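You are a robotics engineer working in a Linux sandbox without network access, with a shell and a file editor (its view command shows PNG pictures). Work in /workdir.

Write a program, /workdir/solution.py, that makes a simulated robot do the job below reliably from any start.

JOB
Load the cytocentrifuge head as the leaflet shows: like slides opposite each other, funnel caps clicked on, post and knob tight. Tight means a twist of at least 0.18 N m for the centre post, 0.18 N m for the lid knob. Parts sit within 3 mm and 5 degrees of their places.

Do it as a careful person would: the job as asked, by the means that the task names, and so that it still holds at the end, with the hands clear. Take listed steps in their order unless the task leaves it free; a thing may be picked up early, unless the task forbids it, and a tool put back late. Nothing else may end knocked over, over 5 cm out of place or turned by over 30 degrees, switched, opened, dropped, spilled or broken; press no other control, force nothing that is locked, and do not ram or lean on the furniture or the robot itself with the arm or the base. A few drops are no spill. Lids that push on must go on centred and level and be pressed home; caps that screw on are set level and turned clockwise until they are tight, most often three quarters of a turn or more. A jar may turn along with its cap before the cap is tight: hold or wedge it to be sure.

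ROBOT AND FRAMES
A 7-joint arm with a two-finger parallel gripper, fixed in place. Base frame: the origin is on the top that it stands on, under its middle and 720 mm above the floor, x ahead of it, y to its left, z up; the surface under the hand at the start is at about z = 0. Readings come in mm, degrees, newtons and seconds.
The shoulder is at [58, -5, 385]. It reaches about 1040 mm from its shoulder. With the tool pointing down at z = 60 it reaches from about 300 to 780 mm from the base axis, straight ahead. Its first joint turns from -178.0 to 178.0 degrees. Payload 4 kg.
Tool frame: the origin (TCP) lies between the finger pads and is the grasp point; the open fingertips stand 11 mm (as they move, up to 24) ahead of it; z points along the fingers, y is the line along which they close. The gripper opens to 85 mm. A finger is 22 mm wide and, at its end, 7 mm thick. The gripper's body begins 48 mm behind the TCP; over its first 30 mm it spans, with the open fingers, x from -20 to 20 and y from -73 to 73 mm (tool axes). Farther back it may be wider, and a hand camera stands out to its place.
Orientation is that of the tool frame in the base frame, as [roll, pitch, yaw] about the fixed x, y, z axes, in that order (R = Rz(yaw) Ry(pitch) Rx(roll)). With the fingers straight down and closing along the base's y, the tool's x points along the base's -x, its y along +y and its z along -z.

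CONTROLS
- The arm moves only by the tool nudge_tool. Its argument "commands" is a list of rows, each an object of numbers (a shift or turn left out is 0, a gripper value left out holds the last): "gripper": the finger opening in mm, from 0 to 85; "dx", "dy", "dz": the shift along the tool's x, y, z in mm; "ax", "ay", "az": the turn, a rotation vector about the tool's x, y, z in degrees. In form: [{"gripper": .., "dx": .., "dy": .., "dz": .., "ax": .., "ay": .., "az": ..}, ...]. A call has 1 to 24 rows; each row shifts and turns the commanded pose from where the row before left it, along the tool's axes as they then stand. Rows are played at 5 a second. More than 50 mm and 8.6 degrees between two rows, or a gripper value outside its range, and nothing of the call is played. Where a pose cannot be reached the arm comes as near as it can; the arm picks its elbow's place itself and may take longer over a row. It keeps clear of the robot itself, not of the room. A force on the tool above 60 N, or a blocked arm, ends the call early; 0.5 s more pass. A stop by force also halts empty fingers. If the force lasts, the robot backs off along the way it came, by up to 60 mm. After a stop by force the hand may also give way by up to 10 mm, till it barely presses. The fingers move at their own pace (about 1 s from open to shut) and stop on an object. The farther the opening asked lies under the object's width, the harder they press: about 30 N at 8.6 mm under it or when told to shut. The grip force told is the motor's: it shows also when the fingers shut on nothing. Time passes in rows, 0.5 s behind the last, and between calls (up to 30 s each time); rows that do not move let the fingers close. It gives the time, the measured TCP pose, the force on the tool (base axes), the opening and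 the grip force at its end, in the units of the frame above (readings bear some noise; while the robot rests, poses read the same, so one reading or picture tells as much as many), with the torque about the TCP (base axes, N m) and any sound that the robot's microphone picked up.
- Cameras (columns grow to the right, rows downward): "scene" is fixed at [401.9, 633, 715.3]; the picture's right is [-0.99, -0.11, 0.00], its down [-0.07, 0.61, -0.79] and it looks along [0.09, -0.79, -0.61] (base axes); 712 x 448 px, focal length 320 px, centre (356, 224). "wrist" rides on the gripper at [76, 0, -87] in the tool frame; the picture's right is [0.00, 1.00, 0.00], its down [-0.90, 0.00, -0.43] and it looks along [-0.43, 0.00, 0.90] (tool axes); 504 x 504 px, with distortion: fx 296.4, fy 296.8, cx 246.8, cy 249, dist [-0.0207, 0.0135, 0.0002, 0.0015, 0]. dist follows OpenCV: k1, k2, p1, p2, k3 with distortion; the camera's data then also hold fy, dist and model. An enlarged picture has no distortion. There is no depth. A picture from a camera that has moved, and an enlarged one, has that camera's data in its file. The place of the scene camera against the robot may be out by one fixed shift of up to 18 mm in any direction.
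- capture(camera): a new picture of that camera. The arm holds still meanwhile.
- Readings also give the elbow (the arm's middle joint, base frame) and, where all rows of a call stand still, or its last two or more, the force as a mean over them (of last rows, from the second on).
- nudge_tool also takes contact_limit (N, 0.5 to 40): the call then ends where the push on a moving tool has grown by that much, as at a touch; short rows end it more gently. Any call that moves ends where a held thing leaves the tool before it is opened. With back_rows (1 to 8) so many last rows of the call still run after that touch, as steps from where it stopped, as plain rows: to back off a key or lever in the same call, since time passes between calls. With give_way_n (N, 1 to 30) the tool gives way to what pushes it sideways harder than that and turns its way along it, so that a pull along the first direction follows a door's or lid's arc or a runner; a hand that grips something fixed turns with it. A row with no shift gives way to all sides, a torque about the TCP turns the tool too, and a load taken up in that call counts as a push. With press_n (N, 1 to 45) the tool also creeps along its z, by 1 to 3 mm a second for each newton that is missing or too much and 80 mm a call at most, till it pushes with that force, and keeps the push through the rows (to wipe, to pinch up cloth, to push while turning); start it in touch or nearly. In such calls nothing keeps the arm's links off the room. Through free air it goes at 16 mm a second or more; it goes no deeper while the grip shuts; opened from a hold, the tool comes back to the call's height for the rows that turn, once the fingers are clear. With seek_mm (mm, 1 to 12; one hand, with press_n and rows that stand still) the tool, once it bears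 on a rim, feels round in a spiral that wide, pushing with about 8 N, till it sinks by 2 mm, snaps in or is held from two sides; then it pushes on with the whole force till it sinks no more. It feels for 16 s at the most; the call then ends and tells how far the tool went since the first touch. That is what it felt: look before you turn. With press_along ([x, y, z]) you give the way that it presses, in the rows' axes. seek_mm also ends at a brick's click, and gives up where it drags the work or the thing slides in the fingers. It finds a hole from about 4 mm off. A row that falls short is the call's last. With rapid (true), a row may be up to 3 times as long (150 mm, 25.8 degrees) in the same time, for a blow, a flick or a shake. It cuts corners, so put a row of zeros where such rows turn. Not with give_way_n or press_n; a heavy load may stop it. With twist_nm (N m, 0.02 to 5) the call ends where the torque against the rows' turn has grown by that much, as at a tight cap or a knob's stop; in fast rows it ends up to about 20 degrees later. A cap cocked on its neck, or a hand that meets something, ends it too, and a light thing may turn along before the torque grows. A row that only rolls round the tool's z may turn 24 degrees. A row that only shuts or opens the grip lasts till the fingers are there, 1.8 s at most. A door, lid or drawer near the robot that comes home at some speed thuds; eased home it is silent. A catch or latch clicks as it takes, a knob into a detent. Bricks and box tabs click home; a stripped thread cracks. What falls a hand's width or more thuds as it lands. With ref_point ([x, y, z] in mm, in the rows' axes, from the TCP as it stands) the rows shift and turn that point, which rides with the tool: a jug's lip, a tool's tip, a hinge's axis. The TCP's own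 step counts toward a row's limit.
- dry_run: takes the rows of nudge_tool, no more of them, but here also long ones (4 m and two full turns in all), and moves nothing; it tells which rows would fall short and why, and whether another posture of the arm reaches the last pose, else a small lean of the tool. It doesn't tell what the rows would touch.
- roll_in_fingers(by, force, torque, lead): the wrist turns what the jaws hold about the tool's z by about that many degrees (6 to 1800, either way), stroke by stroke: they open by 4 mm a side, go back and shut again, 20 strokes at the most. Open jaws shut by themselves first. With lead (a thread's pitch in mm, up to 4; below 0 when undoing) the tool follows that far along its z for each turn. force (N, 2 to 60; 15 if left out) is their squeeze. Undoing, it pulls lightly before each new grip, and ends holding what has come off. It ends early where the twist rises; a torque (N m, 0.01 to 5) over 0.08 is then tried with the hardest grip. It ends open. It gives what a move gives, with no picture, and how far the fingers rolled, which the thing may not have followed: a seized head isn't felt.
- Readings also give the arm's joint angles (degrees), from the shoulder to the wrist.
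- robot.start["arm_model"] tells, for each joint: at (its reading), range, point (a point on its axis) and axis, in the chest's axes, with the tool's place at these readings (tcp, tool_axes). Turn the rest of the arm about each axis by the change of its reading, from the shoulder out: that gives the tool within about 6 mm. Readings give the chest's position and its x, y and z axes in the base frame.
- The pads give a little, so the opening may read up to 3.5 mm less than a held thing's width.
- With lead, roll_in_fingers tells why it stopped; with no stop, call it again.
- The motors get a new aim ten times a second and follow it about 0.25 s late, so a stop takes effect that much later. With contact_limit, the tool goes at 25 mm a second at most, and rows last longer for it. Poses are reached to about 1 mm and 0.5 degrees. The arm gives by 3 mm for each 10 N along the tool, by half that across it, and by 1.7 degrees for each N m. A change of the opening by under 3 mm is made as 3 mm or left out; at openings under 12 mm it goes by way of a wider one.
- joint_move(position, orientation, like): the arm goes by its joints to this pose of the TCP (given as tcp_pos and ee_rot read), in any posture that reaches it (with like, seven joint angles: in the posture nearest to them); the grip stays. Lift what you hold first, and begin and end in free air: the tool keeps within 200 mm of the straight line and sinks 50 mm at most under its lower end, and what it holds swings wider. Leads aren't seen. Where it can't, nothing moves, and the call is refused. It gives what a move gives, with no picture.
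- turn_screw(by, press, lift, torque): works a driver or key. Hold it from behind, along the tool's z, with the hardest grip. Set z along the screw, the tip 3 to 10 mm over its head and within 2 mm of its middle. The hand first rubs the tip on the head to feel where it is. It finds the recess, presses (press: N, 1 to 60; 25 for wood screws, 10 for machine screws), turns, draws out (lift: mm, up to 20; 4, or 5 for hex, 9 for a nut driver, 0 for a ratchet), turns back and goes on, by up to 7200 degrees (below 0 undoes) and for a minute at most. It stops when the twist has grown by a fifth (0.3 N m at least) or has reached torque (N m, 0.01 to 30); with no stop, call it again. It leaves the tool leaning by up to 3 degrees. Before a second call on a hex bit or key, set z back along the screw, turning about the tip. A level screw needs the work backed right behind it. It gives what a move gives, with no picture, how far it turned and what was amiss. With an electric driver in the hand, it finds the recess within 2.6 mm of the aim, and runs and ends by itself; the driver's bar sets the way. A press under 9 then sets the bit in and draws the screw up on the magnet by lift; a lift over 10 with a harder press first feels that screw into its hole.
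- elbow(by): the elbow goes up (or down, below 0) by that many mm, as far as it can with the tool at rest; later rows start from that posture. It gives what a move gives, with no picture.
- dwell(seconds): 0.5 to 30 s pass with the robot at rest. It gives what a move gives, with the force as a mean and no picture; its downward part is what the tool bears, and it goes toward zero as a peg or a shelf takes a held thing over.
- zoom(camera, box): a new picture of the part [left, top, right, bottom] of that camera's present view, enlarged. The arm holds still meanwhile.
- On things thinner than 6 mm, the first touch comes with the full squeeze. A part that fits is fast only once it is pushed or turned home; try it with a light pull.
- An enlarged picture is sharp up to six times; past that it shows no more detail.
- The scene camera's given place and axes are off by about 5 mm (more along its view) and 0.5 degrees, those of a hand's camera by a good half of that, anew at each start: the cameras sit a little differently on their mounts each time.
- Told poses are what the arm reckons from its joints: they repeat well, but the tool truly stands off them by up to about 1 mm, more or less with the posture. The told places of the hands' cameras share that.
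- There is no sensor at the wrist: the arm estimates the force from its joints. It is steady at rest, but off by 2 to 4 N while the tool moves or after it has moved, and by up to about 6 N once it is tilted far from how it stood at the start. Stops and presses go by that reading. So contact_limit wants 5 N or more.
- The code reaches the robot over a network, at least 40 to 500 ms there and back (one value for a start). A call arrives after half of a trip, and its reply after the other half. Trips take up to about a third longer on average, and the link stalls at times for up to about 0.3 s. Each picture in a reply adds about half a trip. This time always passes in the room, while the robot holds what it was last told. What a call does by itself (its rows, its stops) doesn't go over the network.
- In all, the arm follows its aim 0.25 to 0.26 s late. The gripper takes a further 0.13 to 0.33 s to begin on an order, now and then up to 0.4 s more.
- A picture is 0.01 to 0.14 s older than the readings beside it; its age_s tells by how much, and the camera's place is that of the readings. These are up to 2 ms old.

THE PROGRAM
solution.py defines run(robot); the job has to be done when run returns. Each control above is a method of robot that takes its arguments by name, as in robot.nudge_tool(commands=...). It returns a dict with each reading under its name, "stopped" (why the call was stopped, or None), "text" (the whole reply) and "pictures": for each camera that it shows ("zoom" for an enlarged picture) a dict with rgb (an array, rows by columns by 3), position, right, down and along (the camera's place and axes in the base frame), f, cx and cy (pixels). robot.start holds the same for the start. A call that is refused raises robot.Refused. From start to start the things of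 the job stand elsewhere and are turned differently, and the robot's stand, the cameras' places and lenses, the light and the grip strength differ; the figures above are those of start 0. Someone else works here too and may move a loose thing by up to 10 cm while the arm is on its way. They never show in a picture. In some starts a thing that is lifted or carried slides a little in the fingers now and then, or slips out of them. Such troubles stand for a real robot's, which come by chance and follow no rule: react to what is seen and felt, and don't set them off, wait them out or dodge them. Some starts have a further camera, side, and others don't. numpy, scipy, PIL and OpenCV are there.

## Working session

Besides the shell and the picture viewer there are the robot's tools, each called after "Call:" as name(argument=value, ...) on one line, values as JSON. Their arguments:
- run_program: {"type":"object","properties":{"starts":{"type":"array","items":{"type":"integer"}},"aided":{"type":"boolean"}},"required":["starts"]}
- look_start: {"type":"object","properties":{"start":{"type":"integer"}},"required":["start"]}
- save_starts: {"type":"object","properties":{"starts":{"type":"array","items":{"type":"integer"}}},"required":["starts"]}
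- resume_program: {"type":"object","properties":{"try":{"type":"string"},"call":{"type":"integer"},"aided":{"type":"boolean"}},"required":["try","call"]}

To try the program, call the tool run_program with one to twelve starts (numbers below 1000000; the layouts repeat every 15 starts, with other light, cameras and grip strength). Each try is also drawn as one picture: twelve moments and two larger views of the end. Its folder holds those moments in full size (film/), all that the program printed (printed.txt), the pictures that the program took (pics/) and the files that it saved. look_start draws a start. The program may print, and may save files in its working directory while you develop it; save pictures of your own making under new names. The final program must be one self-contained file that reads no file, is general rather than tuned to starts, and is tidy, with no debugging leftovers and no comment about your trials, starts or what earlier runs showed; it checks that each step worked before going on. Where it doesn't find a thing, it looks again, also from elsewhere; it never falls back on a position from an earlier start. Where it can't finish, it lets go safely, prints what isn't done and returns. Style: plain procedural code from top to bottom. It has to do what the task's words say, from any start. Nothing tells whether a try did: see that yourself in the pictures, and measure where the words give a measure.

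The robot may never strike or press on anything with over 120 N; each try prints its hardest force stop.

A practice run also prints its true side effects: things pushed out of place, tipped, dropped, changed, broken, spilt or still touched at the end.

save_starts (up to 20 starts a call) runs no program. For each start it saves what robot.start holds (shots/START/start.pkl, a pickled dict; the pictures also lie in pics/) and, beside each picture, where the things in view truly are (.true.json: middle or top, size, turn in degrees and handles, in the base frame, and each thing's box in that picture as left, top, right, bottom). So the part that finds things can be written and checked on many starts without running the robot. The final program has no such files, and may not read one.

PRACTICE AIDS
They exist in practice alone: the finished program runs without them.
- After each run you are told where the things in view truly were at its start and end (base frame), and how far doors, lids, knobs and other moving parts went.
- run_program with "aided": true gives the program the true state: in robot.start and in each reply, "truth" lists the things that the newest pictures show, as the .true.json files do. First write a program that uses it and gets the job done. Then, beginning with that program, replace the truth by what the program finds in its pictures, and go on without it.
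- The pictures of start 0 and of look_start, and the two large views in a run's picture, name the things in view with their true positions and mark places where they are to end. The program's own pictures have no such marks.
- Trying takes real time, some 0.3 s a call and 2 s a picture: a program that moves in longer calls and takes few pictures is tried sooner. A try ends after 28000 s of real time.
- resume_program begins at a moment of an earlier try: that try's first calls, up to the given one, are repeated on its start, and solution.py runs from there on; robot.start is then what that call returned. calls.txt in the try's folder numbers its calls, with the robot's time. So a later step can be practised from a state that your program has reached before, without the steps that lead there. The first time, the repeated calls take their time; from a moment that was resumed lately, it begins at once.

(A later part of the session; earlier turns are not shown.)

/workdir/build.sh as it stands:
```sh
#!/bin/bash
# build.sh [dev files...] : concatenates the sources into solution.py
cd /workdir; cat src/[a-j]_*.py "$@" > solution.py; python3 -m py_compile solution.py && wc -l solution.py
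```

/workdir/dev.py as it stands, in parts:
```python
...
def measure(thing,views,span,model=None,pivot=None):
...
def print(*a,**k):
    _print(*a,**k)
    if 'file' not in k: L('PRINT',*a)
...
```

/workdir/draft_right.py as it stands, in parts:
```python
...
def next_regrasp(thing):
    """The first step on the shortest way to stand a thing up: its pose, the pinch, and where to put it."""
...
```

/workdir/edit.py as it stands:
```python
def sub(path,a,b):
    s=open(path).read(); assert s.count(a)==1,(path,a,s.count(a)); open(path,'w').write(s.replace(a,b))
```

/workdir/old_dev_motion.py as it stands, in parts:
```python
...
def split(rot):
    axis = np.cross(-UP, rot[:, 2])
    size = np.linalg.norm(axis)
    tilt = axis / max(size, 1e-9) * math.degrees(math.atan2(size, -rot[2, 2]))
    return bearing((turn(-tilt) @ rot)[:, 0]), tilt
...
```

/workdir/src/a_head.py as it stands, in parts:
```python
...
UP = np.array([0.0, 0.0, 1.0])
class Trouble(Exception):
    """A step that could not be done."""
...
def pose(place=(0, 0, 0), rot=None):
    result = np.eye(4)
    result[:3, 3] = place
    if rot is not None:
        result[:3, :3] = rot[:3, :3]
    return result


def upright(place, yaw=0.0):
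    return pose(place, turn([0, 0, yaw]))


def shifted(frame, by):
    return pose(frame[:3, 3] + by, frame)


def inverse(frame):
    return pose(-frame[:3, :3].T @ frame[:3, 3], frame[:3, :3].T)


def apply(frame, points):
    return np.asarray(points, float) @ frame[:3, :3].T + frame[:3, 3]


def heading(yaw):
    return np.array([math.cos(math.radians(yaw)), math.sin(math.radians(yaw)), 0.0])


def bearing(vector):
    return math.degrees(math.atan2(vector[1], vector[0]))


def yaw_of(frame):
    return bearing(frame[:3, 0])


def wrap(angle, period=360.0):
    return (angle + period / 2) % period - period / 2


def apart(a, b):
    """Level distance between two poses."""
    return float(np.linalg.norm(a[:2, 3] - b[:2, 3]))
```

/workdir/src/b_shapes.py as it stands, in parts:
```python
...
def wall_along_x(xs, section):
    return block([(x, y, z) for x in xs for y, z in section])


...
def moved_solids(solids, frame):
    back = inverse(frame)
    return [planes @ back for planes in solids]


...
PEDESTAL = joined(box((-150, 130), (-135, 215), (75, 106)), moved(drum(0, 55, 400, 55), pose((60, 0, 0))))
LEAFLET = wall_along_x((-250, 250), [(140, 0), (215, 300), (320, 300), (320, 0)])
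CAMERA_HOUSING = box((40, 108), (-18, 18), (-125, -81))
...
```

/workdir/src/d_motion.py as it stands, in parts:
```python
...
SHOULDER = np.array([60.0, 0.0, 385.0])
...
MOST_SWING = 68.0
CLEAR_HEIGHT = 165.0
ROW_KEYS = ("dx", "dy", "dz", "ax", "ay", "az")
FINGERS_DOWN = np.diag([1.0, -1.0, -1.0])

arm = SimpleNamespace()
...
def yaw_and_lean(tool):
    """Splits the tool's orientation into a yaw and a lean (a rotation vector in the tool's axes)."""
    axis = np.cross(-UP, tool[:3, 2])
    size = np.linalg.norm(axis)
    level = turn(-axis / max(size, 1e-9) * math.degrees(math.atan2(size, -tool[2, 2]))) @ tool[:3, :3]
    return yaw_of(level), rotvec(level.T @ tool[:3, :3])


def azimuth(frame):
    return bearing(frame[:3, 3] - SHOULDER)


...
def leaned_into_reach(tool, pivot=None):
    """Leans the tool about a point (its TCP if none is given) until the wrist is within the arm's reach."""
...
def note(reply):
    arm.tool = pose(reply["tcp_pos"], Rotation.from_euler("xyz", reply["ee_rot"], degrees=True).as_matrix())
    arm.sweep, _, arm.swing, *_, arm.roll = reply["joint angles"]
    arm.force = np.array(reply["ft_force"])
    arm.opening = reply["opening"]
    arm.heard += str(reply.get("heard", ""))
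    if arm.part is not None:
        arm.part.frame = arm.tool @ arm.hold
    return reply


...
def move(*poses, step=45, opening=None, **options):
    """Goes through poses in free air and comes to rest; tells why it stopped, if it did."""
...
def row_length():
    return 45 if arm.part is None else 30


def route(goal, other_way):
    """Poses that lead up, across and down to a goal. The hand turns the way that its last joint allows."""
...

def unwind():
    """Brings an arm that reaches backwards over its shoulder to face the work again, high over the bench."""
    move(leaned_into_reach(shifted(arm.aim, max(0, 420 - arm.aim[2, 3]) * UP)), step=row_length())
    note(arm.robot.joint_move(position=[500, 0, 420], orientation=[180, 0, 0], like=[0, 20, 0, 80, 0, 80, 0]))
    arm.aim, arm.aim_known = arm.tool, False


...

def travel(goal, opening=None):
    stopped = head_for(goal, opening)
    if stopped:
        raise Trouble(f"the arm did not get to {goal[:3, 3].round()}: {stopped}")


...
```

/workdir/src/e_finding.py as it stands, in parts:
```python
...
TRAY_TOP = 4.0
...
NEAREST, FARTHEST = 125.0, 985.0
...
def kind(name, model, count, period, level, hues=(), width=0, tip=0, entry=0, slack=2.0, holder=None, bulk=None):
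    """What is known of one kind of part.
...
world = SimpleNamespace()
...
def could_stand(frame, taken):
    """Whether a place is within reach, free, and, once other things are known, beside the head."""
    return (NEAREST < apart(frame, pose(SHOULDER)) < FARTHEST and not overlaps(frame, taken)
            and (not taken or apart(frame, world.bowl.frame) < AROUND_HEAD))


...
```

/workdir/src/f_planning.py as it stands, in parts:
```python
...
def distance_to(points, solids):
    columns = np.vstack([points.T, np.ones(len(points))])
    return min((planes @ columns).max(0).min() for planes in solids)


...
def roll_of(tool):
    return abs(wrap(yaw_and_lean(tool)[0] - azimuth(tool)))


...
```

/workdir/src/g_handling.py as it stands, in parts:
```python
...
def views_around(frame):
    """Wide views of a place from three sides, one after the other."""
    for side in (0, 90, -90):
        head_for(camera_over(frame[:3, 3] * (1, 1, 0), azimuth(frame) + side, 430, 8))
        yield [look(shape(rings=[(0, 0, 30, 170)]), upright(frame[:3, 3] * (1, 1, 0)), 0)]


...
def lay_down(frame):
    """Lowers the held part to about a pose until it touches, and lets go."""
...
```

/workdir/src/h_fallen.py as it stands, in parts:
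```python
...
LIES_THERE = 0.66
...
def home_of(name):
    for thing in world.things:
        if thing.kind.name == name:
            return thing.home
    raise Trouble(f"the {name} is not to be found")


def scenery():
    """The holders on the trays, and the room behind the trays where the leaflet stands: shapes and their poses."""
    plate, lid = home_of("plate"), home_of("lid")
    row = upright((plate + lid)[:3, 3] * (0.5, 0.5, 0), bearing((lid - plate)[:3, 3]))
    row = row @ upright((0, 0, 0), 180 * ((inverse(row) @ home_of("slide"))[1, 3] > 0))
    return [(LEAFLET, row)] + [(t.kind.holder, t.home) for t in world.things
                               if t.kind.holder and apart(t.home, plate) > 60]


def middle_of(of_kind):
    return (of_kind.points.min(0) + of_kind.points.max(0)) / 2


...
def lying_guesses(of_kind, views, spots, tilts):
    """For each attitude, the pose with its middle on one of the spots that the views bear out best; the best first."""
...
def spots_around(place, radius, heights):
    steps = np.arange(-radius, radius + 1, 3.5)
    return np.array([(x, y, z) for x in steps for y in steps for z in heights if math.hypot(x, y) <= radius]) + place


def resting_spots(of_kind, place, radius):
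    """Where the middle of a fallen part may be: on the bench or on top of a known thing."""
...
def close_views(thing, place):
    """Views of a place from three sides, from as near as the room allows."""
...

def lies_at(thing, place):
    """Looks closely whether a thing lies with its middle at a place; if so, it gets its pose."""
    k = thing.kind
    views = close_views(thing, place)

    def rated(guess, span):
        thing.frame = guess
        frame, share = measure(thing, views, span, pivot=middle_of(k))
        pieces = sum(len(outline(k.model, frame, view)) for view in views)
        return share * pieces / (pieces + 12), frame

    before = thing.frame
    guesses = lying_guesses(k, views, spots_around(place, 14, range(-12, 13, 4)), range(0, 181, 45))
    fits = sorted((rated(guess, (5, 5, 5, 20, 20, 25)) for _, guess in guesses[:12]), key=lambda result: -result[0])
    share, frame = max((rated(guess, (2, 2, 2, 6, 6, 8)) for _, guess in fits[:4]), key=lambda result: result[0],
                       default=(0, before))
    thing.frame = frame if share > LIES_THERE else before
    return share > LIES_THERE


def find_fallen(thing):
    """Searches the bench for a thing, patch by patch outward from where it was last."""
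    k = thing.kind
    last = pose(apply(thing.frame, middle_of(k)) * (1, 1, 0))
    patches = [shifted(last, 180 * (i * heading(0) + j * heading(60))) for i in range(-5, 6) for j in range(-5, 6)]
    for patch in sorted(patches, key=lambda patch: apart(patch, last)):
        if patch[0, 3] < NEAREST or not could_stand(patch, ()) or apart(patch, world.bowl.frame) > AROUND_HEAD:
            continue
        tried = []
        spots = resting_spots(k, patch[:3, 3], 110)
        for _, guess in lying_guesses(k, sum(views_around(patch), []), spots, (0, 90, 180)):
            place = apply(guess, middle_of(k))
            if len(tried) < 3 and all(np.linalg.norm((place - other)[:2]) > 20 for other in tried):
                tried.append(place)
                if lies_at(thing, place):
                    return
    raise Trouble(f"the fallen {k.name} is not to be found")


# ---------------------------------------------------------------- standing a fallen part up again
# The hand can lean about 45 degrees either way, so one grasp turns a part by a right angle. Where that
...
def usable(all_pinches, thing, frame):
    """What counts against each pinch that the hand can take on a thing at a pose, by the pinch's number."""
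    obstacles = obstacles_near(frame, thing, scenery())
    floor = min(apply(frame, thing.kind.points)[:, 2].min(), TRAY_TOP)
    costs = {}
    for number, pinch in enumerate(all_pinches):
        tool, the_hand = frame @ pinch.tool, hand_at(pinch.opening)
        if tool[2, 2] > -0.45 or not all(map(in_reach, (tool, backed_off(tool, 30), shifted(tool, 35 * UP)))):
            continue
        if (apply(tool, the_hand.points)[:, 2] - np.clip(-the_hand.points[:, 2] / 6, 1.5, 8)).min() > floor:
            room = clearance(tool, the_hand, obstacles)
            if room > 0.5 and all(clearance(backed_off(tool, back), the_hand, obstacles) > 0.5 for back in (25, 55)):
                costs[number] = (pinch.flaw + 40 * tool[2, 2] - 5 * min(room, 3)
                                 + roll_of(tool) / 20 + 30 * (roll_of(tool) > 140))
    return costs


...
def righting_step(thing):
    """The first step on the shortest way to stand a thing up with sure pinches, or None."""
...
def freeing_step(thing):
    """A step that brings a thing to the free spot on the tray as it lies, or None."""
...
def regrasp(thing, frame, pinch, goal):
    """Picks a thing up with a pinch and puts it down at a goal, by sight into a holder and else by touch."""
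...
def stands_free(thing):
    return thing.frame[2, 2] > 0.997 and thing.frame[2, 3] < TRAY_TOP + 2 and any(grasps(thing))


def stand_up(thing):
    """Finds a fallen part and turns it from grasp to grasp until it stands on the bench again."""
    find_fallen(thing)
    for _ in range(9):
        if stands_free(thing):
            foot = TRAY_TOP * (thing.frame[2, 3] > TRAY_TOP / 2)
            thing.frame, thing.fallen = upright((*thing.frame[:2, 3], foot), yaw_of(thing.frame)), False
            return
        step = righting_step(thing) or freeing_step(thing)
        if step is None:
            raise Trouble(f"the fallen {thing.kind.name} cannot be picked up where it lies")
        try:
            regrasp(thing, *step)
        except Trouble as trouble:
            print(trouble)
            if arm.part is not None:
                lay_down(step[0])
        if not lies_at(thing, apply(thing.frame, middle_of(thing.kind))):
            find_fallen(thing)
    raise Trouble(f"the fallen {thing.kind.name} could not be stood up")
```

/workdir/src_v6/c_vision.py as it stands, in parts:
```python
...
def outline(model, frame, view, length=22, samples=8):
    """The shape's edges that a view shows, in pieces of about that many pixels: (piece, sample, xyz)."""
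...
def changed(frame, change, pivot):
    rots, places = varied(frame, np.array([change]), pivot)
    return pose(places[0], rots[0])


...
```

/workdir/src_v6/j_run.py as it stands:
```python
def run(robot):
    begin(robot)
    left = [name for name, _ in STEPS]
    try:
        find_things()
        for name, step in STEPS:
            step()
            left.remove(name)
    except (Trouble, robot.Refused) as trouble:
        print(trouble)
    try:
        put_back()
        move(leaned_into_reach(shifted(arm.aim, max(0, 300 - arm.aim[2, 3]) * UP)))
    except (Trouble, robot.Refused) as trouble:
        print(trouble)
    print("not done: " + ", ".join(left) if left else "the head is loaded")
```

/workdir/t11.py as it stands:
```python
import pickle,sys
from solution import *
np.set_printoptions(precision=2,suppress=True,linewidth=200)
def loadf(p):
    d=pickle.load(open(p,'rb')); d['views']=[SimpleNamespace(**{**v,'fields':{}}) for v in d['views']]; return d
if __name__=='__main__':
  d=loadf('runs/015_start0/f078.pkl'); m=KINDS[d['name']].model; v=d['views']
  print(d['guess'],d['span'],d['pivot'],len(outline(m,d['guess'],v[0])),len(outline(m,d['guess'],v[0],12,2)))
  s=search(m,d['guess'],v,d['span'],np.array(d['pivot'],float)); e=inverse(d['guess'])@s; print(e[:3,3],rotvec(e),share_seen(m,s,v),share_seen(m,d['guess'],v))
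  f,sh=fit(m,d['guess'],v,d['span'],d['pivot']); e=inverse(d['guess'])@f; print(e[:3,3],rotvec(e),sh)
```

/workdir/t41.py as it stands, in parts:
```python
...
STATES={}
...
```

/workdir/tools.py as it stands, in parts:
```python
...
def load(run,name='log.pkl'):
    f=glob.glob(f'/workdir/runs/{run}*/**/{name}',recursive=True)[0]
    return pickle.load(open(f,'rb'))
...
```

```bash
cd /workdir && awk '$1>=982 && $1<=1020' runs/033_start4/log.txt | sed 's/ F \[[^]]*\] Tz [-0-9.]*//; s/{.contact_limit.: \([0-9]*\)}/cl\1/' | cut -c1-200 | head -40; python3 -c "
import pickle,glob
p=sorted(glob.glob('shots/*/start.pkl'))[0]; d=pickle.load(open(p,'rb')); print(d['arm_model'])"
```

```text
982 LIES 121 cap [580. 177.  18.] True [579. 177.  18.] tilt90 up[ 0.    1.   -0.01] low4.1 0.79
982 REGRASP cap w 28 op 37.0 flaw -18 lean 15/45 -> [580. 177.  19.] tilt30 up[0.   0.5  0.87] low7.0
983 nudge_tool 12  t3231/3025 [579.5 197.8  84.5] op 37.6 0.0 J [36 60 16 74 -1 55 61] 
984 nudge_tool 5 cl12 t3235/3027 [578.7 183.3  31.2] op 37.6 0.1 J [35 65 15 75 -1 49 61] 
985 nudge_tool 3  t3237/3029 [578.6 183.3  31.1] op 26.4 41.1 J [35 65 15 75 -1 49 61] 
986 nudge_tool 7  t3239/3031 [578.9 183.9  66.1] op 26.4 40.8 J [35 61 17 76 -2 52 62] 
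987 nudge_tool 24  t3244/3036 [572.3 173.5 100.4] op 26.4 40.8 J [-22  69 -48 127 -18 -47  63] 
988 nudge_tool 1  t3245/3037 [572.3 173.4 100.7] op 26.4 40.9 J [-22  69 -48 127 -18 -47  63] 
989 nudge_tool 24 cl9 t3250/3042 [571.4 173.   36.9] op 26.4 41.2 J [-22  79 -44 124 -11 -52  64] 
990 nudge_tool 14 cl9 t3253/3046 [571.9 172.6  28.5] op 26.4 41.1 J [-22  80 -44 123  -9 -52  63] stopped in row 11: the force on the tool changed by as much as was asked; the commanded pose now lies 
991 nudge_tool 3  t3255/3048 [571.9 172.6  28.5] op 37.6 0.0 J [-22  80 -44 123  -9 -52  63] 
992 nudge_tool 4  t3256/3049 [538.3 153.1  67.3] op 37.6 0.0 J [-25  75 -44 132 -10 -55  62] 
993 nudge_tool 14  t3260/3051 [599.1 183.7 171.8] op 85.1 0.0 J [ 39  53  40  78 -36  62  25] 
995 nudge_tool 17  t3265/3054 [582.8 155.6 172.1] op 85.1 0.3 J [ 48  59  62  85 -54  69 -59] 
997 nudge_tool 24  t3270/3057 [570.9 190.2 190.1] op 85.1 0.0 J [ 33  45  22  83 -19  55  90] 
998 nudge_tool 6  t3272/3058 [569.3 195.  172. ] op 85.1 0.1 J [ 30  46  16  84 -15  52 109] 
999 LIES 122 cap [580. 176.  17.] True [575. 175.  10.] tilt179 up[ 0.01  0.   -1.  ] low3.6 0.88
999 REGRASP cap w 28 op 37.0 flaw -6 lean 29/60 -> [580. 177.  21.] tilt90 up[ 0. -1.  0.] low7.0
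1000 nudge_tool 23  t3308/3109 [610.4 186.1  78.1] op 36.9 0.0 J [ 24  84  36  22 -34 105   6] 
1001 nudge_tool 5 cl12 t3311/3111 [584.6 178.5  30.1] op 36.9 0.0 J [ 26  85  35  31 -33  98   9] 
1002 nudge_tool 3  t3313/3114 [584.6 178.5  30.1] op 26.4 41.0 J [ 26  85  35  31 -33  98   9] 
1003 nudge_tool 7  t3315/3116 [584.8 178.8  64.9] op 26.4 41.1 J [ 27  82  35  33 -32 100  10] 
1004 nudge_tool 24  t3320/3121 [571.7 192.9 188.1] op 26.4 41.0 J [ 84  83  82  91 -37  52 -66] 
1005 nudge_tool 7  t3322/3123 [570.1 195.1 166.9] op 26.4 40.8 J [ 83  93  86  80 -34  64 -80] stopped in row 5: the arm was blocked (hand on something outside); the commanded pose is now the measured
1006 elbow 0 {'by': 200} t3325/3126 [569.8 196.1 166.1] op 26.4 40.9 J [  65   67   30   80   33   62 -129] 
1007 nudge_tool 7  t3327/3128 [582.8 206.3 157.3] op 26.4 40.7 J [  64   68   30   78   33   61 -131] stopped in row 6: the arm was blocked (hand on something outside); the commanded pose is now the m
1008 elbow 0 {'by': 200} t3328/3129 [583.  206.3 157.7] op 26.4 40.9 J [  57   66   17   77   44   66 -138] 
1009 nudge_tool 8  t3330/3131 [571.8 195.7 167. ] op 26.4 41.2 J [  57   65   16   79   45   69 -137] stopped in row 6: the arm was blocked; the commanded pose is now the measured one
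1010 elbow 0 {'by': 200} t3331/3132 [571.9 196.1 166.9] op 26.4 40.8 J [  52   64    7   78   53   73 -141] 
1011 nudge_tool 7  t3333/3133 [581.7 205.2 164.8] op 26.4 40.8 J [  52   64    7   77   53   72 -143] stopped in row 5: the arm was blocked (hand on something outside); the commanded pose is now the m
1011 PRINT the arm did not get to [570. 195. 101.]: stopped in row 5: the arm was blocked (hand on something outside); the commanded pose is now the measured one
1012 nudge_tool 24  t3338/3138 [584.1 178.1 128.5] op 26.4 40.8 J [ 10  79 -37  32  31 104 -12] 
1013 nudge_tool 3  t3339/3140 [584.5 178.8  98.9] op 26.4 40.7 J [ 10  81 -39  32  34 102 -13] 
1014 nudge_tool 23 cl9 t3344/3144 [585.  178.9  36.3] op 26.4 40.9 J [ 11  87 -37  29  34  99 -12] 
1015 nudge_tool 14 cl9 t3347/3149 [584.9 178.4  29.9] op 26.4 40.9 J [ 11  88 -37  29  34  98 -11] stopped in row 9: the force on the tool changed by as much as was asked; the commanded pose now lies 
1016 nudge_tool 3  t3349/3151 [584.9 178.4  29.9] op 37.2 0.0 J [ 11  88 -37  29  34  98 -11] 
1017 nudge_tool 4  t3350/3152 [610.2 186.5  78.7] op 37.2 0.0 J [ 13  86 -36  22  33 104  -9] 
1018 nudge_tool 10  t3353/3153 [595.2 181.7 164.1] op 85.1 0.1 J [ -2  56 -42  78  40  61 -28] 
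1020 nudge_tool 17  t3357/3156 [578.8 153.8 164.2] op 85.1 0.1 J [   5   48  -20   84   18   51 -111] 
{'at': [-17.64, 37.61, 27.2, 72.76, -16.97, 73.51, -135.24], 'range': [[-175.0, 175.0], [-126.0, 126.0], [-175.0, 175.0], [2.0, 145.0], [-175.0, 175.0], [-117.0, 117.0], [-175.0, 175.0]], 'point': [[60.0, 0.0, -128.3], [58.4, -5.1, 0.0], [178.8, -50.1, 166.7], [305.0, -84.3, 331.6], [451.0, -220.3, 270.7], [523.3, -291.6, 240.7], [523.5, -291.4, 73.2]], 'axis': [[0.0, 0.0, 1.0], [0.3031, 0.953, 0.0], [-0.5815, 0.185, -0.7922], [0.6147, 0.7378, -0.279], [-0.6813, 0.6748, 0.2835], [0.7039, 0.7103, 0.001], [-0.0009, -0.0005, 1.0]], 'slides': [False, False, False, False, False, False, False], 'tcp': [523.7, -291.4, -68.8], 'tool_axes': [[-1.0, -0.0003, -0.0009], [-0.0003, 1.0, 0.0005], [0.0009, 0.0005, -1.0]]}
```

```bash
cd /workdir && cp -r src src_v7 && python3 - <<'EOF'
import re,glob
for p in sorted(glob.glob('runs/02[5-8]_start*/log.txt')):
    J=[list(map(int,m.split())) for m in re.findall(r' J \[([^\]]*)\]',open(p).read())]
    if J: print(p,len(J),'minJ6',min(j[5] for j in J),'max|J5|',max(abs(j[4]) for j in J),'n neg',sum(j[5]<0 for j in J))
EOF
cat t43.py t41.py | head -60
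```

```text
runs/025_start30/log.txt 334 minJ6 -12 max|J5| 88 n neg 8
runs/025_start31/log.txt 353 minJ6 -3 max|J5| 66 n neg 2
runs/025_start32/log.txt 331 minJ6 -16 max|J5| 68 n neg 7
runs/025_start33/log.txt 576 minJ6 -8 max|J5| 71 n neg 12
runs/025_start35/log.txt 322 minJ6 -8 max|J5| 62 n neg 7
runs/025_start37/log.txt 361 minJ6 -3 max|J5| 74 n neg 6
runs/025_start39/log.txt 347 minJ6 -12 max|J5| 94 n neg 7
runs/025_start41/log.txt 395 minJ6 -9 max|J5| 73 n neg 8
runs/025_start43/log.txt 373 minJ6 -14 max|J5| 56 n neg 9
runs/025_start44/log.txt 313 minJ6 -9 max|J5| 56 n neg 7
runs/026_start33/log.txt 35 minJ6 10 max|J5| 35 n neg 0
runs/027_start33/log.txt 96 minJ6 7 max|J5| 58 n neg 0
runs/028_start45/log.txt 327 minJ6 -13 max|J5| 56 n neg 8
runs/028_start46/log.txt 1316 minJ6 -4 max|J5| 96 n neg 2
runs/028_start48/log.txt 344 minJ6 -5 max|J5| 62 n neg 3
runs/028_start49/log.txt 331 minJ6 -11 max|J5| 64 n neg 9
runs/028_start51/log.txt 45 minJ6 44 max|J5| 13 n neg 0
runs/028_start52/log.txt 479 minJ6 -3 max|J5| 53 n neg 3
runs/028_start53/log.txt 326 minJ6 -8 max|J5| 58 n neg 7
runs/028_start55/log.txt 374 minJ6 -9 max|J5| 64 n neg 12
runs/028_start56/log.txt 358 minJ6 -2 max|J5| 79 n neg 2
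runs/028_start57/log.txt 569 minJ6 -14 max|J5| 66 n neg 8
from t41 import *
def tilt(f): return math.degrees(math.acos(np.clip(f[2,2],-1,1)))
def stage(name):
    order=['plate','post','clip','slide','funnel','cap','lid','knob']
    for t in world.things:
        t.fallen=False
        if t.kind.name in order[:order.index(name)]:
            t.placed=True; k=t.kind.name; B=world.bowl.frame; i=[o for o in world.things if o.kind is t.kind]; i=[j for j,o in enumerate(i) if o is t][0]
            P=B@pose((0,0,12)); C=P@POCKETS[i]
            t.frame={'plate':P,'post':P@pose((0,0,24.5)),'clip':C,'slide':C@pose((0,4.2,6)),'funnel':C@pose((0,-2,6)),'cap':C@pose((0,-21,63.5)),'lid':B@pose((0,0,32))}[k]
def desc(f): return 'tilt%.0f up%s yaw%.0f'%(tilt(f),f[2,:3].round(1),bearing(f[:3,2]) if 20<tilt(f)<160 else yaw_of(f))
def chain(t):
    for i in range(6):
        t0=time.time()
        try: f,p,g=next_regrasp(t)
        except Trouble: print('   none %.0fs'%(time.time()-t0),flush=True); break
        print('  ',desc(f),'w',p.width,'flaw',p.flaw,'lean %.0f/%.0f'%(180-tilt(f@p.tool),180-tilt(g@p.tool)),'roll %.0f/%.0f'%(roll_of(f@p.tool),roll_of(g@p.tool)),'->',desc(g),g[:3,3].round(),'%.0fs'%(time.time()-t0),flush=True)
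        t.frame=shifted(g,-3*UP)
        for laid,settled in ways_to_lie(t.kind):
            if np.allclose(attitude(0,*laid)[2],g[2,:3]): t.frame=over_tray(t.kind,g[:3,:3]@attitude(0,*laid).T@attitude(0,*settled),0)
        if tilt(g)<40: break
if __name__=='__main__':
  for a in sys.argv[1:]:
    n,name,ti,sp=a.split(':'); load(STATES[int(n)]); stage(name); t=things_of(name,False)[-1]; k=t.kind
    t.frame=over_tray(k,attitude(30,int(ti),int(sp)),0); print(a,len(pinches(k)))
    chain(t)
from t11 import *
import glob,time
STATES={}
for p in sorted(glob.glob('runs/0[23][258]_start*/state_found.pkl')):
    n=int(p.split('start')[1].split('/')[0]); STATES[n%15]=p
def load(p):
    w,a,_=pickle.load(open(p,'rb')); vars(world).update(w); vars(arm).update(a)
    for t in world.things: t.kind=KINDS[t.kind]
if __name__=='__main__':
  for n,p in sorted(STATES.items()):
    load(p)
    pl=things_of('plate',False)[0]; lid=things_of('lid',False)[0]
    fs=things_of('funnel',False)
    print(n,'plate',pl.frame[:2,3].round(),'bowl',world.bowl.frame[:2,3].round(),'lid',lid.frame[:2,3].round(),'funnels',[(round(apart(f.frame,pose(SHOULDER))),round(wrap(yaw_of(f.frame)+90-azimuth(f.frame)))) for f in fs],
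      'post',[t.frame[:2,3].round() for t in things_of('post',False)])
```

```bash
cd /workdir && python3 - <<'EOF'
from edit import sub
d='src/d_motion.py'
sub(d,'''CLEAR_HEIGHT = 165.0
''','''CLEAR_HEIGHT = 165.0
ALOFT = 380.0
''')
sub(d,'''    arm.sweep, _, arm.swing, *_, arm.roll = reply["joint angles"]
''','''    sweep, _, arm.swing, _, twist, bend, arm.roll = reply["joint angles"]
    arm.contorted = abs(sweep) > 140 or abs(twist) > 90 and bend < 0
''')
s=open(d).read()
a=s.index('def unwind():'); b=s.index('def travel(')
s=s[:a]+'''def rise_to(height):
    move(leaned_into_reach(shifted(arm.aim, max(0, height - arm.aim[2, 3]) * UP)), step=row_length())


def turn_aloft(goal):
    """Rises high over the bench and goes on by the joints, to stand over a goal in the arm's usual posture."""
    rise_to(ALOFT)
    over = leaned_into_reach(shifted(goal, (ALOFT - goal[2, 3]) * UP))
    angles = Rotation.from_matrix(over[:3, :3]).as_euler("xyz", degrees=True)
    usual = [azimuth(over), 30, 0, 80, 0, 70, wrap(yaw_and_lean(over)[0] - azimuth(over))]
    try:
        note(arm.robot.joint_move(position=over[:3, 3].tolist(), orientation=angles.tolist(), like=usual))
    except arm.robot.Refused as refusal:
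        print(refusal)
    arm.aim, arm.aim_known = arm.tool, False


def head_for(goal, opening=None):
    """Goes to a goal over the things and keeps the elbow up; tells why it did not get there, if so."""
    stopped = None
    for attempt in range(4):
        if arm.contorted or goal[:3, 2] @ arm.aim[:3, 2] < 0.35 or attempt == 3:
            turn_aloft(goal)
        if abs(arm.swing) > MOST_SWING or "blocked" in str(stopped):
            note(arm.robot.elbow(by=200))
        stopped = move(*route(goal, stopped and abs(arm.roll) > 172), step=row_length(), opening=opening)
        if not stopped or "force" in stopped or "outside" in stopped:
            break
    return stopped


'''+s[b:]
open(d,'w').write(s)
sub('src/j_run.py','''        move(leaned_into_reach(shifted(arm.aim, max(0, 300 - arm.aim[2, 3]) * UP)))
''','''        rise_to(300)
''')
sub('src/b_shapes.py','''LEAFLET = wall_along_x((-250, 250), [(140, 0), (215, 300), (320, 300), (320, 0)])''','''BACKDROP = wall_along_x((-600, 600), [(140, 0), (215, 300), (300, 500), (600, 500), (600, 0)])''')
h='src/h_fallen.py'
sub(h,'[(LEAFLET, row)]','[(BACKDROP, row)]')
EOF
grep -h "blocked" runs/0[12]*_start*/log.txt | grep -o "the arm was blocked[^;]*" | sort | uniq -c; grep -l "hand on something outside" runs/0[12]*_start*/log.txt
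```

```text
      2 the arm was blocked
      4 the arm was blocked (forearm on something outside)
      9 the arm was blocked (hand on something outside)
      3 the arm was blocked (upper arm on something outside)
runs/021_start16/log.txt
runs/021_start29/log.txt
```

```bash
cd /workdir && python3 - <<'EOF'
from edit import sub
sub('src/d_motion.py','''"outside" in stopped''','''"hand on" in stopped''')
h='src/h_fallen.py'
s=open(h).read()
a=s.index('def scenery():'); b=s.index('def middle_of(')
s=s[:a]+'''def backdrop_pose():
    """Where the room behind the row of trays lies. The leaflet stands there, and the hand keeps out of it."""
    plate, lid = home_of("plate"), home_of("lid")
    row = upright((plate + lid)[:3, 3] * (0.5, 0.5, 0), bearing((lid - plate)[:3, 3]))
    return row @ upright((0, 0, 0), 180 * ((inverse(row) @ home_of("slide"))[1, 3] > 0))


def scenery():
    """The backdrop and the holders on the trays: shapes and their poses."""
    return [(BACKDROP, backdrop_pose())] + [(t.kind.holder, t.home) for t in world.things
                                            if t.kind.holder and apart(t.home, home_of("plate")) > 60]


'''+s[b:]
a=s.index('def lies_at('); b=s.index('# ---------------------------------------------------------------- standing')
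s=s[:a]+'''def lies_at(thing, place):
    """Looks closely whether a thing lies with its middle at a place; if so, it gets its pose.

    The two ends of a part can look much alike, so it counts for a fit if the part was left there that way round."""
    k, before, middle = thing.kind, thing.frame, middle_of(thing.kind)
    views = close_views(thing, place)

    def rated(guess, span):
        thing.frame = guess
        frame, share = measure(thing, views, span, pivot=middle)
        pieces = sum(len(outline(k.model, frame, view)) for view in views)
        sunk = apply(frame, k.points)[:, 2].min() < -3
        as_left = frame[:3, 2] @ before[:3, 2] > 0.9 and np.linalg.norm((frame - before)[:3, 3]) < 6
        return share * pieces / (pieces + 12) - sunk + 0.06 * as_left * (share > LIES_THERE), frame

    def best_fits(guesses, span):
        return sorted((rated(guess, span) for guess in guesses), key=lambda result: -result[0])

    guesses = lying_guesses(k, views, spots_around(place, 14, range(-12, 13, 4)), range(0, 181, 45))
    rough = [frame for _, frame in best_fits([guess for _, guess in guesses[:12]], (5, 5, 5, 20, 20, 25))[:4]]
    rough += [changed(frame, (0, 0, 0, *axis), middle) for frame in rough[:1] for axis in 180 * np.eye(3)]
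    score, frame = (best_fits(rough, (2, 2, 2, 6, 6, 8)) or [(0, before)])[0]
    thing.frame = frame if score > LIES_THERE else before
    return score > LIES_THERE


def find_fallen(thing):
    """Searches the bench around the known things for one of them, patch by patch outward from where it was last."""
    k, backdrop = thing.kind, moved_solids(BACKDROP.solids, backdrop_pose())
    last = pose(apply(thing.frame, middle_of(k)) * (1, 1, 0))
    patches = [shifted(last, 180 * (i * heading(0) + j * heading(60))) for i in range(-5, 6) for j in range(-5, 6)]
    for patch in sorted(patches, key=lambda patch: apart(patch, last)):
        if apart(patch, last) > 1 and (patch[0, 3] < NEAREST or distance_to(patch[None, :3, 3] + 100 * UP, backdrop) < 0
                                       or min(apart(patch, other.home) for other in world.things) > 250
                                       or not could_stand(patch, ())):
            continue
        tried = []
        spots = resting_spots(k, patch[:3, 3], 110)
        for _, guess in lying_guesses(k, sum(views_around(patch), []), spots, (0, 90, 180)):
            place = apply(guess, middle_of(k))
            if len(tried) < 3 and all(np.linalg.norm((place - other)[:2]) > 20 for other in tried):
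                tried.append(place)
                if lies_at(thing, place):
                    return
    raise Trouble(f"the fallen {k.name} is not to be found")


'''+s[b:]
a=s.index('def stand_up(')
s=s[:a]+'''def stand_up(thing):
    """Finds a fallen part and turns it from grasp to grasp until it stands on the bench again."""
    thing.shunned, grasps_left = [], 12
    find_fallen(thing)
    while not stands_free(thing):
        step = grasps_left and (righting_step(thing) or freeing_step(thing))
        if not step:
            raise Trouble(f"the fallen {thing.kind.name} cannot be stood up")
        frame, pinch, goal = step
        try:
            regrasp(thing, frame, pinch, goal)
        except Trouble as trouble:
            print(trouble)
            thing.shunned.append((frame if arm.part is None else goal) @ pinch.tool)
            if arm.part is not None:
                lay_down(frame)
        if not lies_at(thing, apply(thing.frame, middle_of(thing.kind))):
            find_fallen(thing)
        grasps_left -= 1
    foot = TRAY_TOP * (thing.frame[2, 3] > TRAY_TOP / 2)
    thing.frame, thing.fallen = upright((*thing.frame[:2, 3], foot), yaw_of(thing.frame)), False
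'''
open(h,'w').write(s)
sub(h,'''    """What counts against each pinch that the hand can take on a thing at a pose, by the pinch's number."""
''','''    """What counts against each pinch that the hand can take on a thing at a pose, by the pinch's number.

    thing.shunned holds the poses of the tool that have failed on it."""
''')
sub(h,'''                costs[number] = (pinch.flaw + 40 * tool[2, 2] - 5 * min(room, 3)
                                 + roll_of(tool) / 20 + 30 * (roll_of(tool) > 140))
''','''                failures = sum(tool[:3, 2] @ other[:3, 2] > 0.95 for other in thing.shunned)
                costs[number] = (pinch.flaw + 40 * tool[2, 2] - 5 * min(room, 3) + 12 * failures
                                 + roll_of(tool) / 20 + 30 * (roll_of(tool) > 140))
''')
sub('t43.py','''        try: f,p,g=next_regrasp(t)
        except Trouble: print''','''        t.shunned=[]
        try: f,p,g=righting_step(t)
        except TypeError: print''')
EOF
./build.sh; python3 lint.py; cat > t51.py <<'EOF'
from t43 import *
for n,p in sorted(STATES.items()):
    load(p); B=inverse(backdrop_pose())
    print(n,'max y of things',max(round((B@t.frame)[1,3]+t.kind.radius) for t in world.things),'shoulder',apply(B,SHOULDER).round(),'plate',home_of('plate')[:2,3].round(), 'back dir %.0f'%bearing(backdrop_pose()[:3,1]))
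EOF
python3 t51.py
```

```text
1816 solution.py
unused run
0 max y of things 96 shoulder [418. 225. 385.] plate [312.  75.] back dir -132
1 max y of things 96 shoulder [403. 298. 385.] plate [357. 124.] back dir -135
2 max y of things 97 shoulder [405. 237. 385.] plate [312.  86.] back dir -134
3 max y of things 96 shoulder [406. 296. 385.] plate [353. 131.] back dir -133
4 max y of things 96 shoulder [-203.  265.  385.] plate [580. 177.] back dir 138
5 max y of things 96 shoulder [408. 246. 385.] plate [326.  85.] back dir -134
6 max y of things 213 shoulder [408. 199. 385.] plate [282.  57.] back dir -136
7 max y of things 96 shoulder [450. 254. 385.] plate [357.  61.] back dir -135
8 max y of things 97 shoulder [408. 251. 385.] plate [324.  93.] back dir -134
9 max y of things 96 shoulder [408. 208. 385.] plate [298.  55.] back dir -136
10 max y of things 96 shoulder [409. 252. 385.] plate [317. 100.] back dir -135
11 max y of things 100 shoulder [436. 292. 385.] plate [362. 117.] back dir -133
12 max y of things 98 shoulder [399. 236. 385.] plate [303.  92.] back dir -134
13 max y of things 96 shoulder [406. 229. 385.] plate [303.  85.] back dir -134
14 max y of things 97 shoulder [406. 246. 385.] plate [316.  93.] back dir -134
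```

```bash
cd /workdir && ls shots | head -20; ls shots/4 shots/4/pics; python3 -c "
import cv2,numpy as np,glob
ims=[cv2.imread(sorted(glob.glob('shots/%d/pics/*scene.png'%n))[0]) for n in (0,4,6,7)]
ims=[cv2.resize(i,(712,448)) for i in ims]
cv2.imwrite('v/a.png',np.vstack([np.hstack(ims[:2]),np.hstack(ims[2:])]))"
```

```text
0
1
10
1012
1016
1031
11
12
13
14
2
21
3
4
5
51
6
7
8
9
shots/4:
pics
start.pkl

shots/4/pics:
000_scene.json
000_scene.png
000_scene.true.json
000_wrist.json
000_wrist.png
000_wrist.true.json
```

View /workdir/v/a.png

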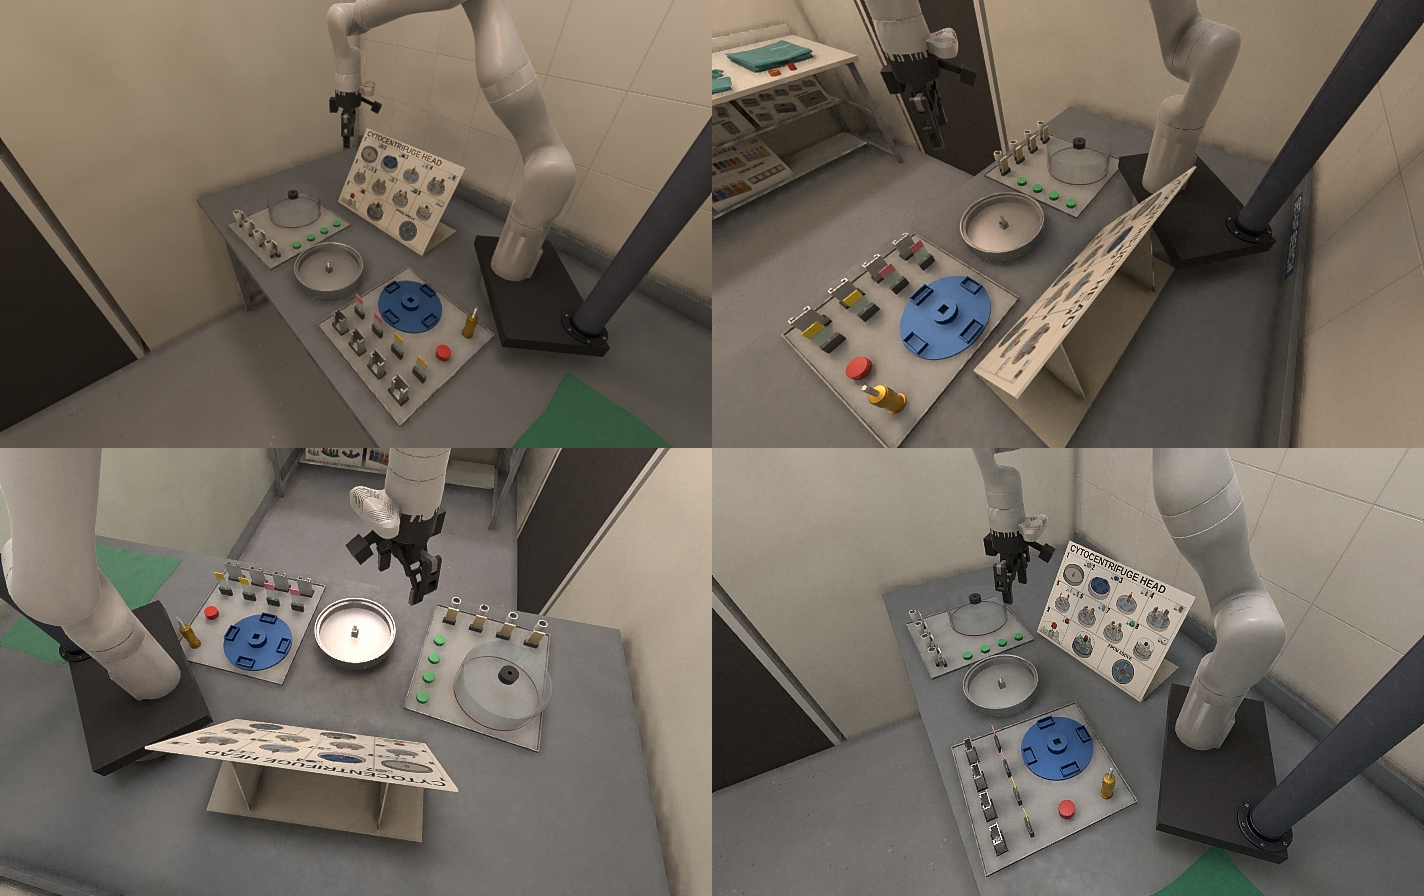

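```bash
cd /workdir && python3 - <<'EOF'
from edit import sub
sub('src/b_shapes.py','wall_along_x((-600, 600), [(140','wall_along_x((-400, 400), [(140')
sub('src/h_fallen.py','''    """Where the room behind the row of trays lies. The leaflet stands there, and the hand keeps out of it."""
    plate, lid = home_of("plate"), home_of("lid")
    row = upright((plate + lid)[:3, 3] * (0.5, 0.5, 0), bearing((lid - plate)[:3, 3]))
    return row @ upright((0, 0, 0), 180 * ((inverse(row) @ home_of("slide"))[1, 3] > 0))
''','''    """The room behind the row of trays, beside the robot. The leaflet stands there, and the hand keeps out."""
    plate, lid = home_of("plate"), home_of("lid")
    row = upright((plate + lid)[:3, 3] * (0.5, 0.5, 0), bearing((lid - plate)[:3, 3]))
    row = row @ upright((0, 0, 0), 180 * ((inverse(row) @ home_of("slide"))[1, 3] > 0))
    along = apply(inverse(row), SHOULDER)[0]
    return row @ pose((along - math.copysign(570, along), 0, 0))
''')
EOF
./build.sh; (python3 t43.py 4:cap:180:0 4:funnel:81:62 4:clip:90:90 4:knob:180:0 > o1.txt 2>&1 &); python3 t43.py 0:cap:180:0 0:knob:180:0 4:post:90:0 0:clip:180:0 > o2.txt 2>&1; sleep 45; cat o1.txt o2.txt
```

```text
1818 solution.py
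4:cap:180:0 864
   tilt180 up[ 0.  0. -1.] yaw-60 w 28 flaw -1 lean 45/45 roll 11/107 -> tilt90 up[0. 1. 0.] yaw90 [580. 171.  21.] 16s
   tilt90 up[0. 1. 0.] yaw90 w 28 flaw -18 lean 15/45 roll 71/11 -> tilt30 up[0.  0.5 0.9] yaw30 [577. 175.  14.] 7s
4:funnel:81:62 1076
   tilt81 up[0.9 0.5 0.2] yaw-60 w 21 flaw -7 lean 11/32 roll 104/20 -> tilt90 up[ 1.  -0.2  0. ] yaw180 [613. 190.  20.] 23s
   tilt81 up[0.9 0.5 0.2] yaw180 w 51.5 flaw -1 lean 44/47 roll 111/12 -> tilt90 up[ 0.5 -0.9  0. ] yaw-60 [557. 202.  15.] 23s
   tilt90 up[ 0. -1.  0.] yaw-60 w 21 flaw -13 lean 49/45 roll 115/30 -> tilt0 up[0. 0. 1.] yaw37 [ 279. -400.    4.] 1s
4:clip:90:90 864
   tilt90 up[1. 0. 0.] yaw-60 w 16 flaw -18 lean 0/0 roll 79/11 -> tilt90 up[1. 0. 0.] yaw30 [555. 162.  24.] 16s
   tilt90 up[1. 0. 0.] yaw30 w 16 flaw -13 lean 30/60 roll 11/12 -> tilt0 up[0. 0. 1.] yaw-150 [580. 177.   7.] 4s
4:knob:180:0 432
   tilt180 up[ 0. -0. -1.] yaw-90 w 34 flaw -6 lean 30/60 roll 18/42 -> tilt90 up[ 0. -1.  0.] yaw60 [574. 167.  24.] 7s
   tilt90 up[ 0. -1.  0.] yaw60 w 34 flaw -13 lean 30/60 roll 40/11 -> tilt0 up[0. 0. 1.] yaw-60 [580. 177.   7.] 2s
0:cap:180:0 864
   tilt180 up[ 0. -0. -1.] yaw-135 w 28 flaw -1 lean 45/45 roll 64/15 -> tilt90 up[0. 1. 0.] yaw180 [318.  75.  21.] 18s
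   tilt90 up[0. 1. 0.] yaw180 w 28 flaw -13 lean 0/60 roll 163/78 -> tilt30 up[0.  0.5 0.9] yaw-60 [311.  78.  14.] 8s
0:knob:180:0 432
   tilt180 up[ 0. -0. -1.] yaw-75 w 34 flaw -6 lean 30/60 roll 2/80 -> tilt90 up[ 0. -1.  0.] yaw-60 [307.  84.  24.] 9s
   tilt90 up[ 0. -1.  0.] yaw-60 w 34 flaw -12 lean 45/45 roll 106/16 -> tilt0 up[0. 0. 1.] yaw90 [312.  75.   7.] 2s
4:post:90:0 432
   tilt90 up[0. 1. 0.] yaw-60 w 25.5 flaw -6 lean 30/60 roll 102/107 -> tilt0 up[0. 0. 1.] yaw180 [580. 177.   7.] 3s
0:clip:180:0 864
   tilt180 up[ 0.  0. -1.] yaw30 w 34 flaw -7 lean 45/45 roll 73/78 -> tilt90 up[0. 1. 0.] yaw-60 [298. 100.  15.] 15s
   tilt90 up[0. 1. 0.] yaw-60 w 34 flaw -1 lean 45/45 roll 106/16 -> tilt0 up[0. 0. 1.] yaw-90 [312.  75.   7.] 3s
```

```bash
cd /workdir && ./build.sh dev.py && df -h . | tail -1 && du -sh runs
```

```text
1925 solution.py
/dev/vda        252G   11G   71G  14% /
9.5G	runs
```

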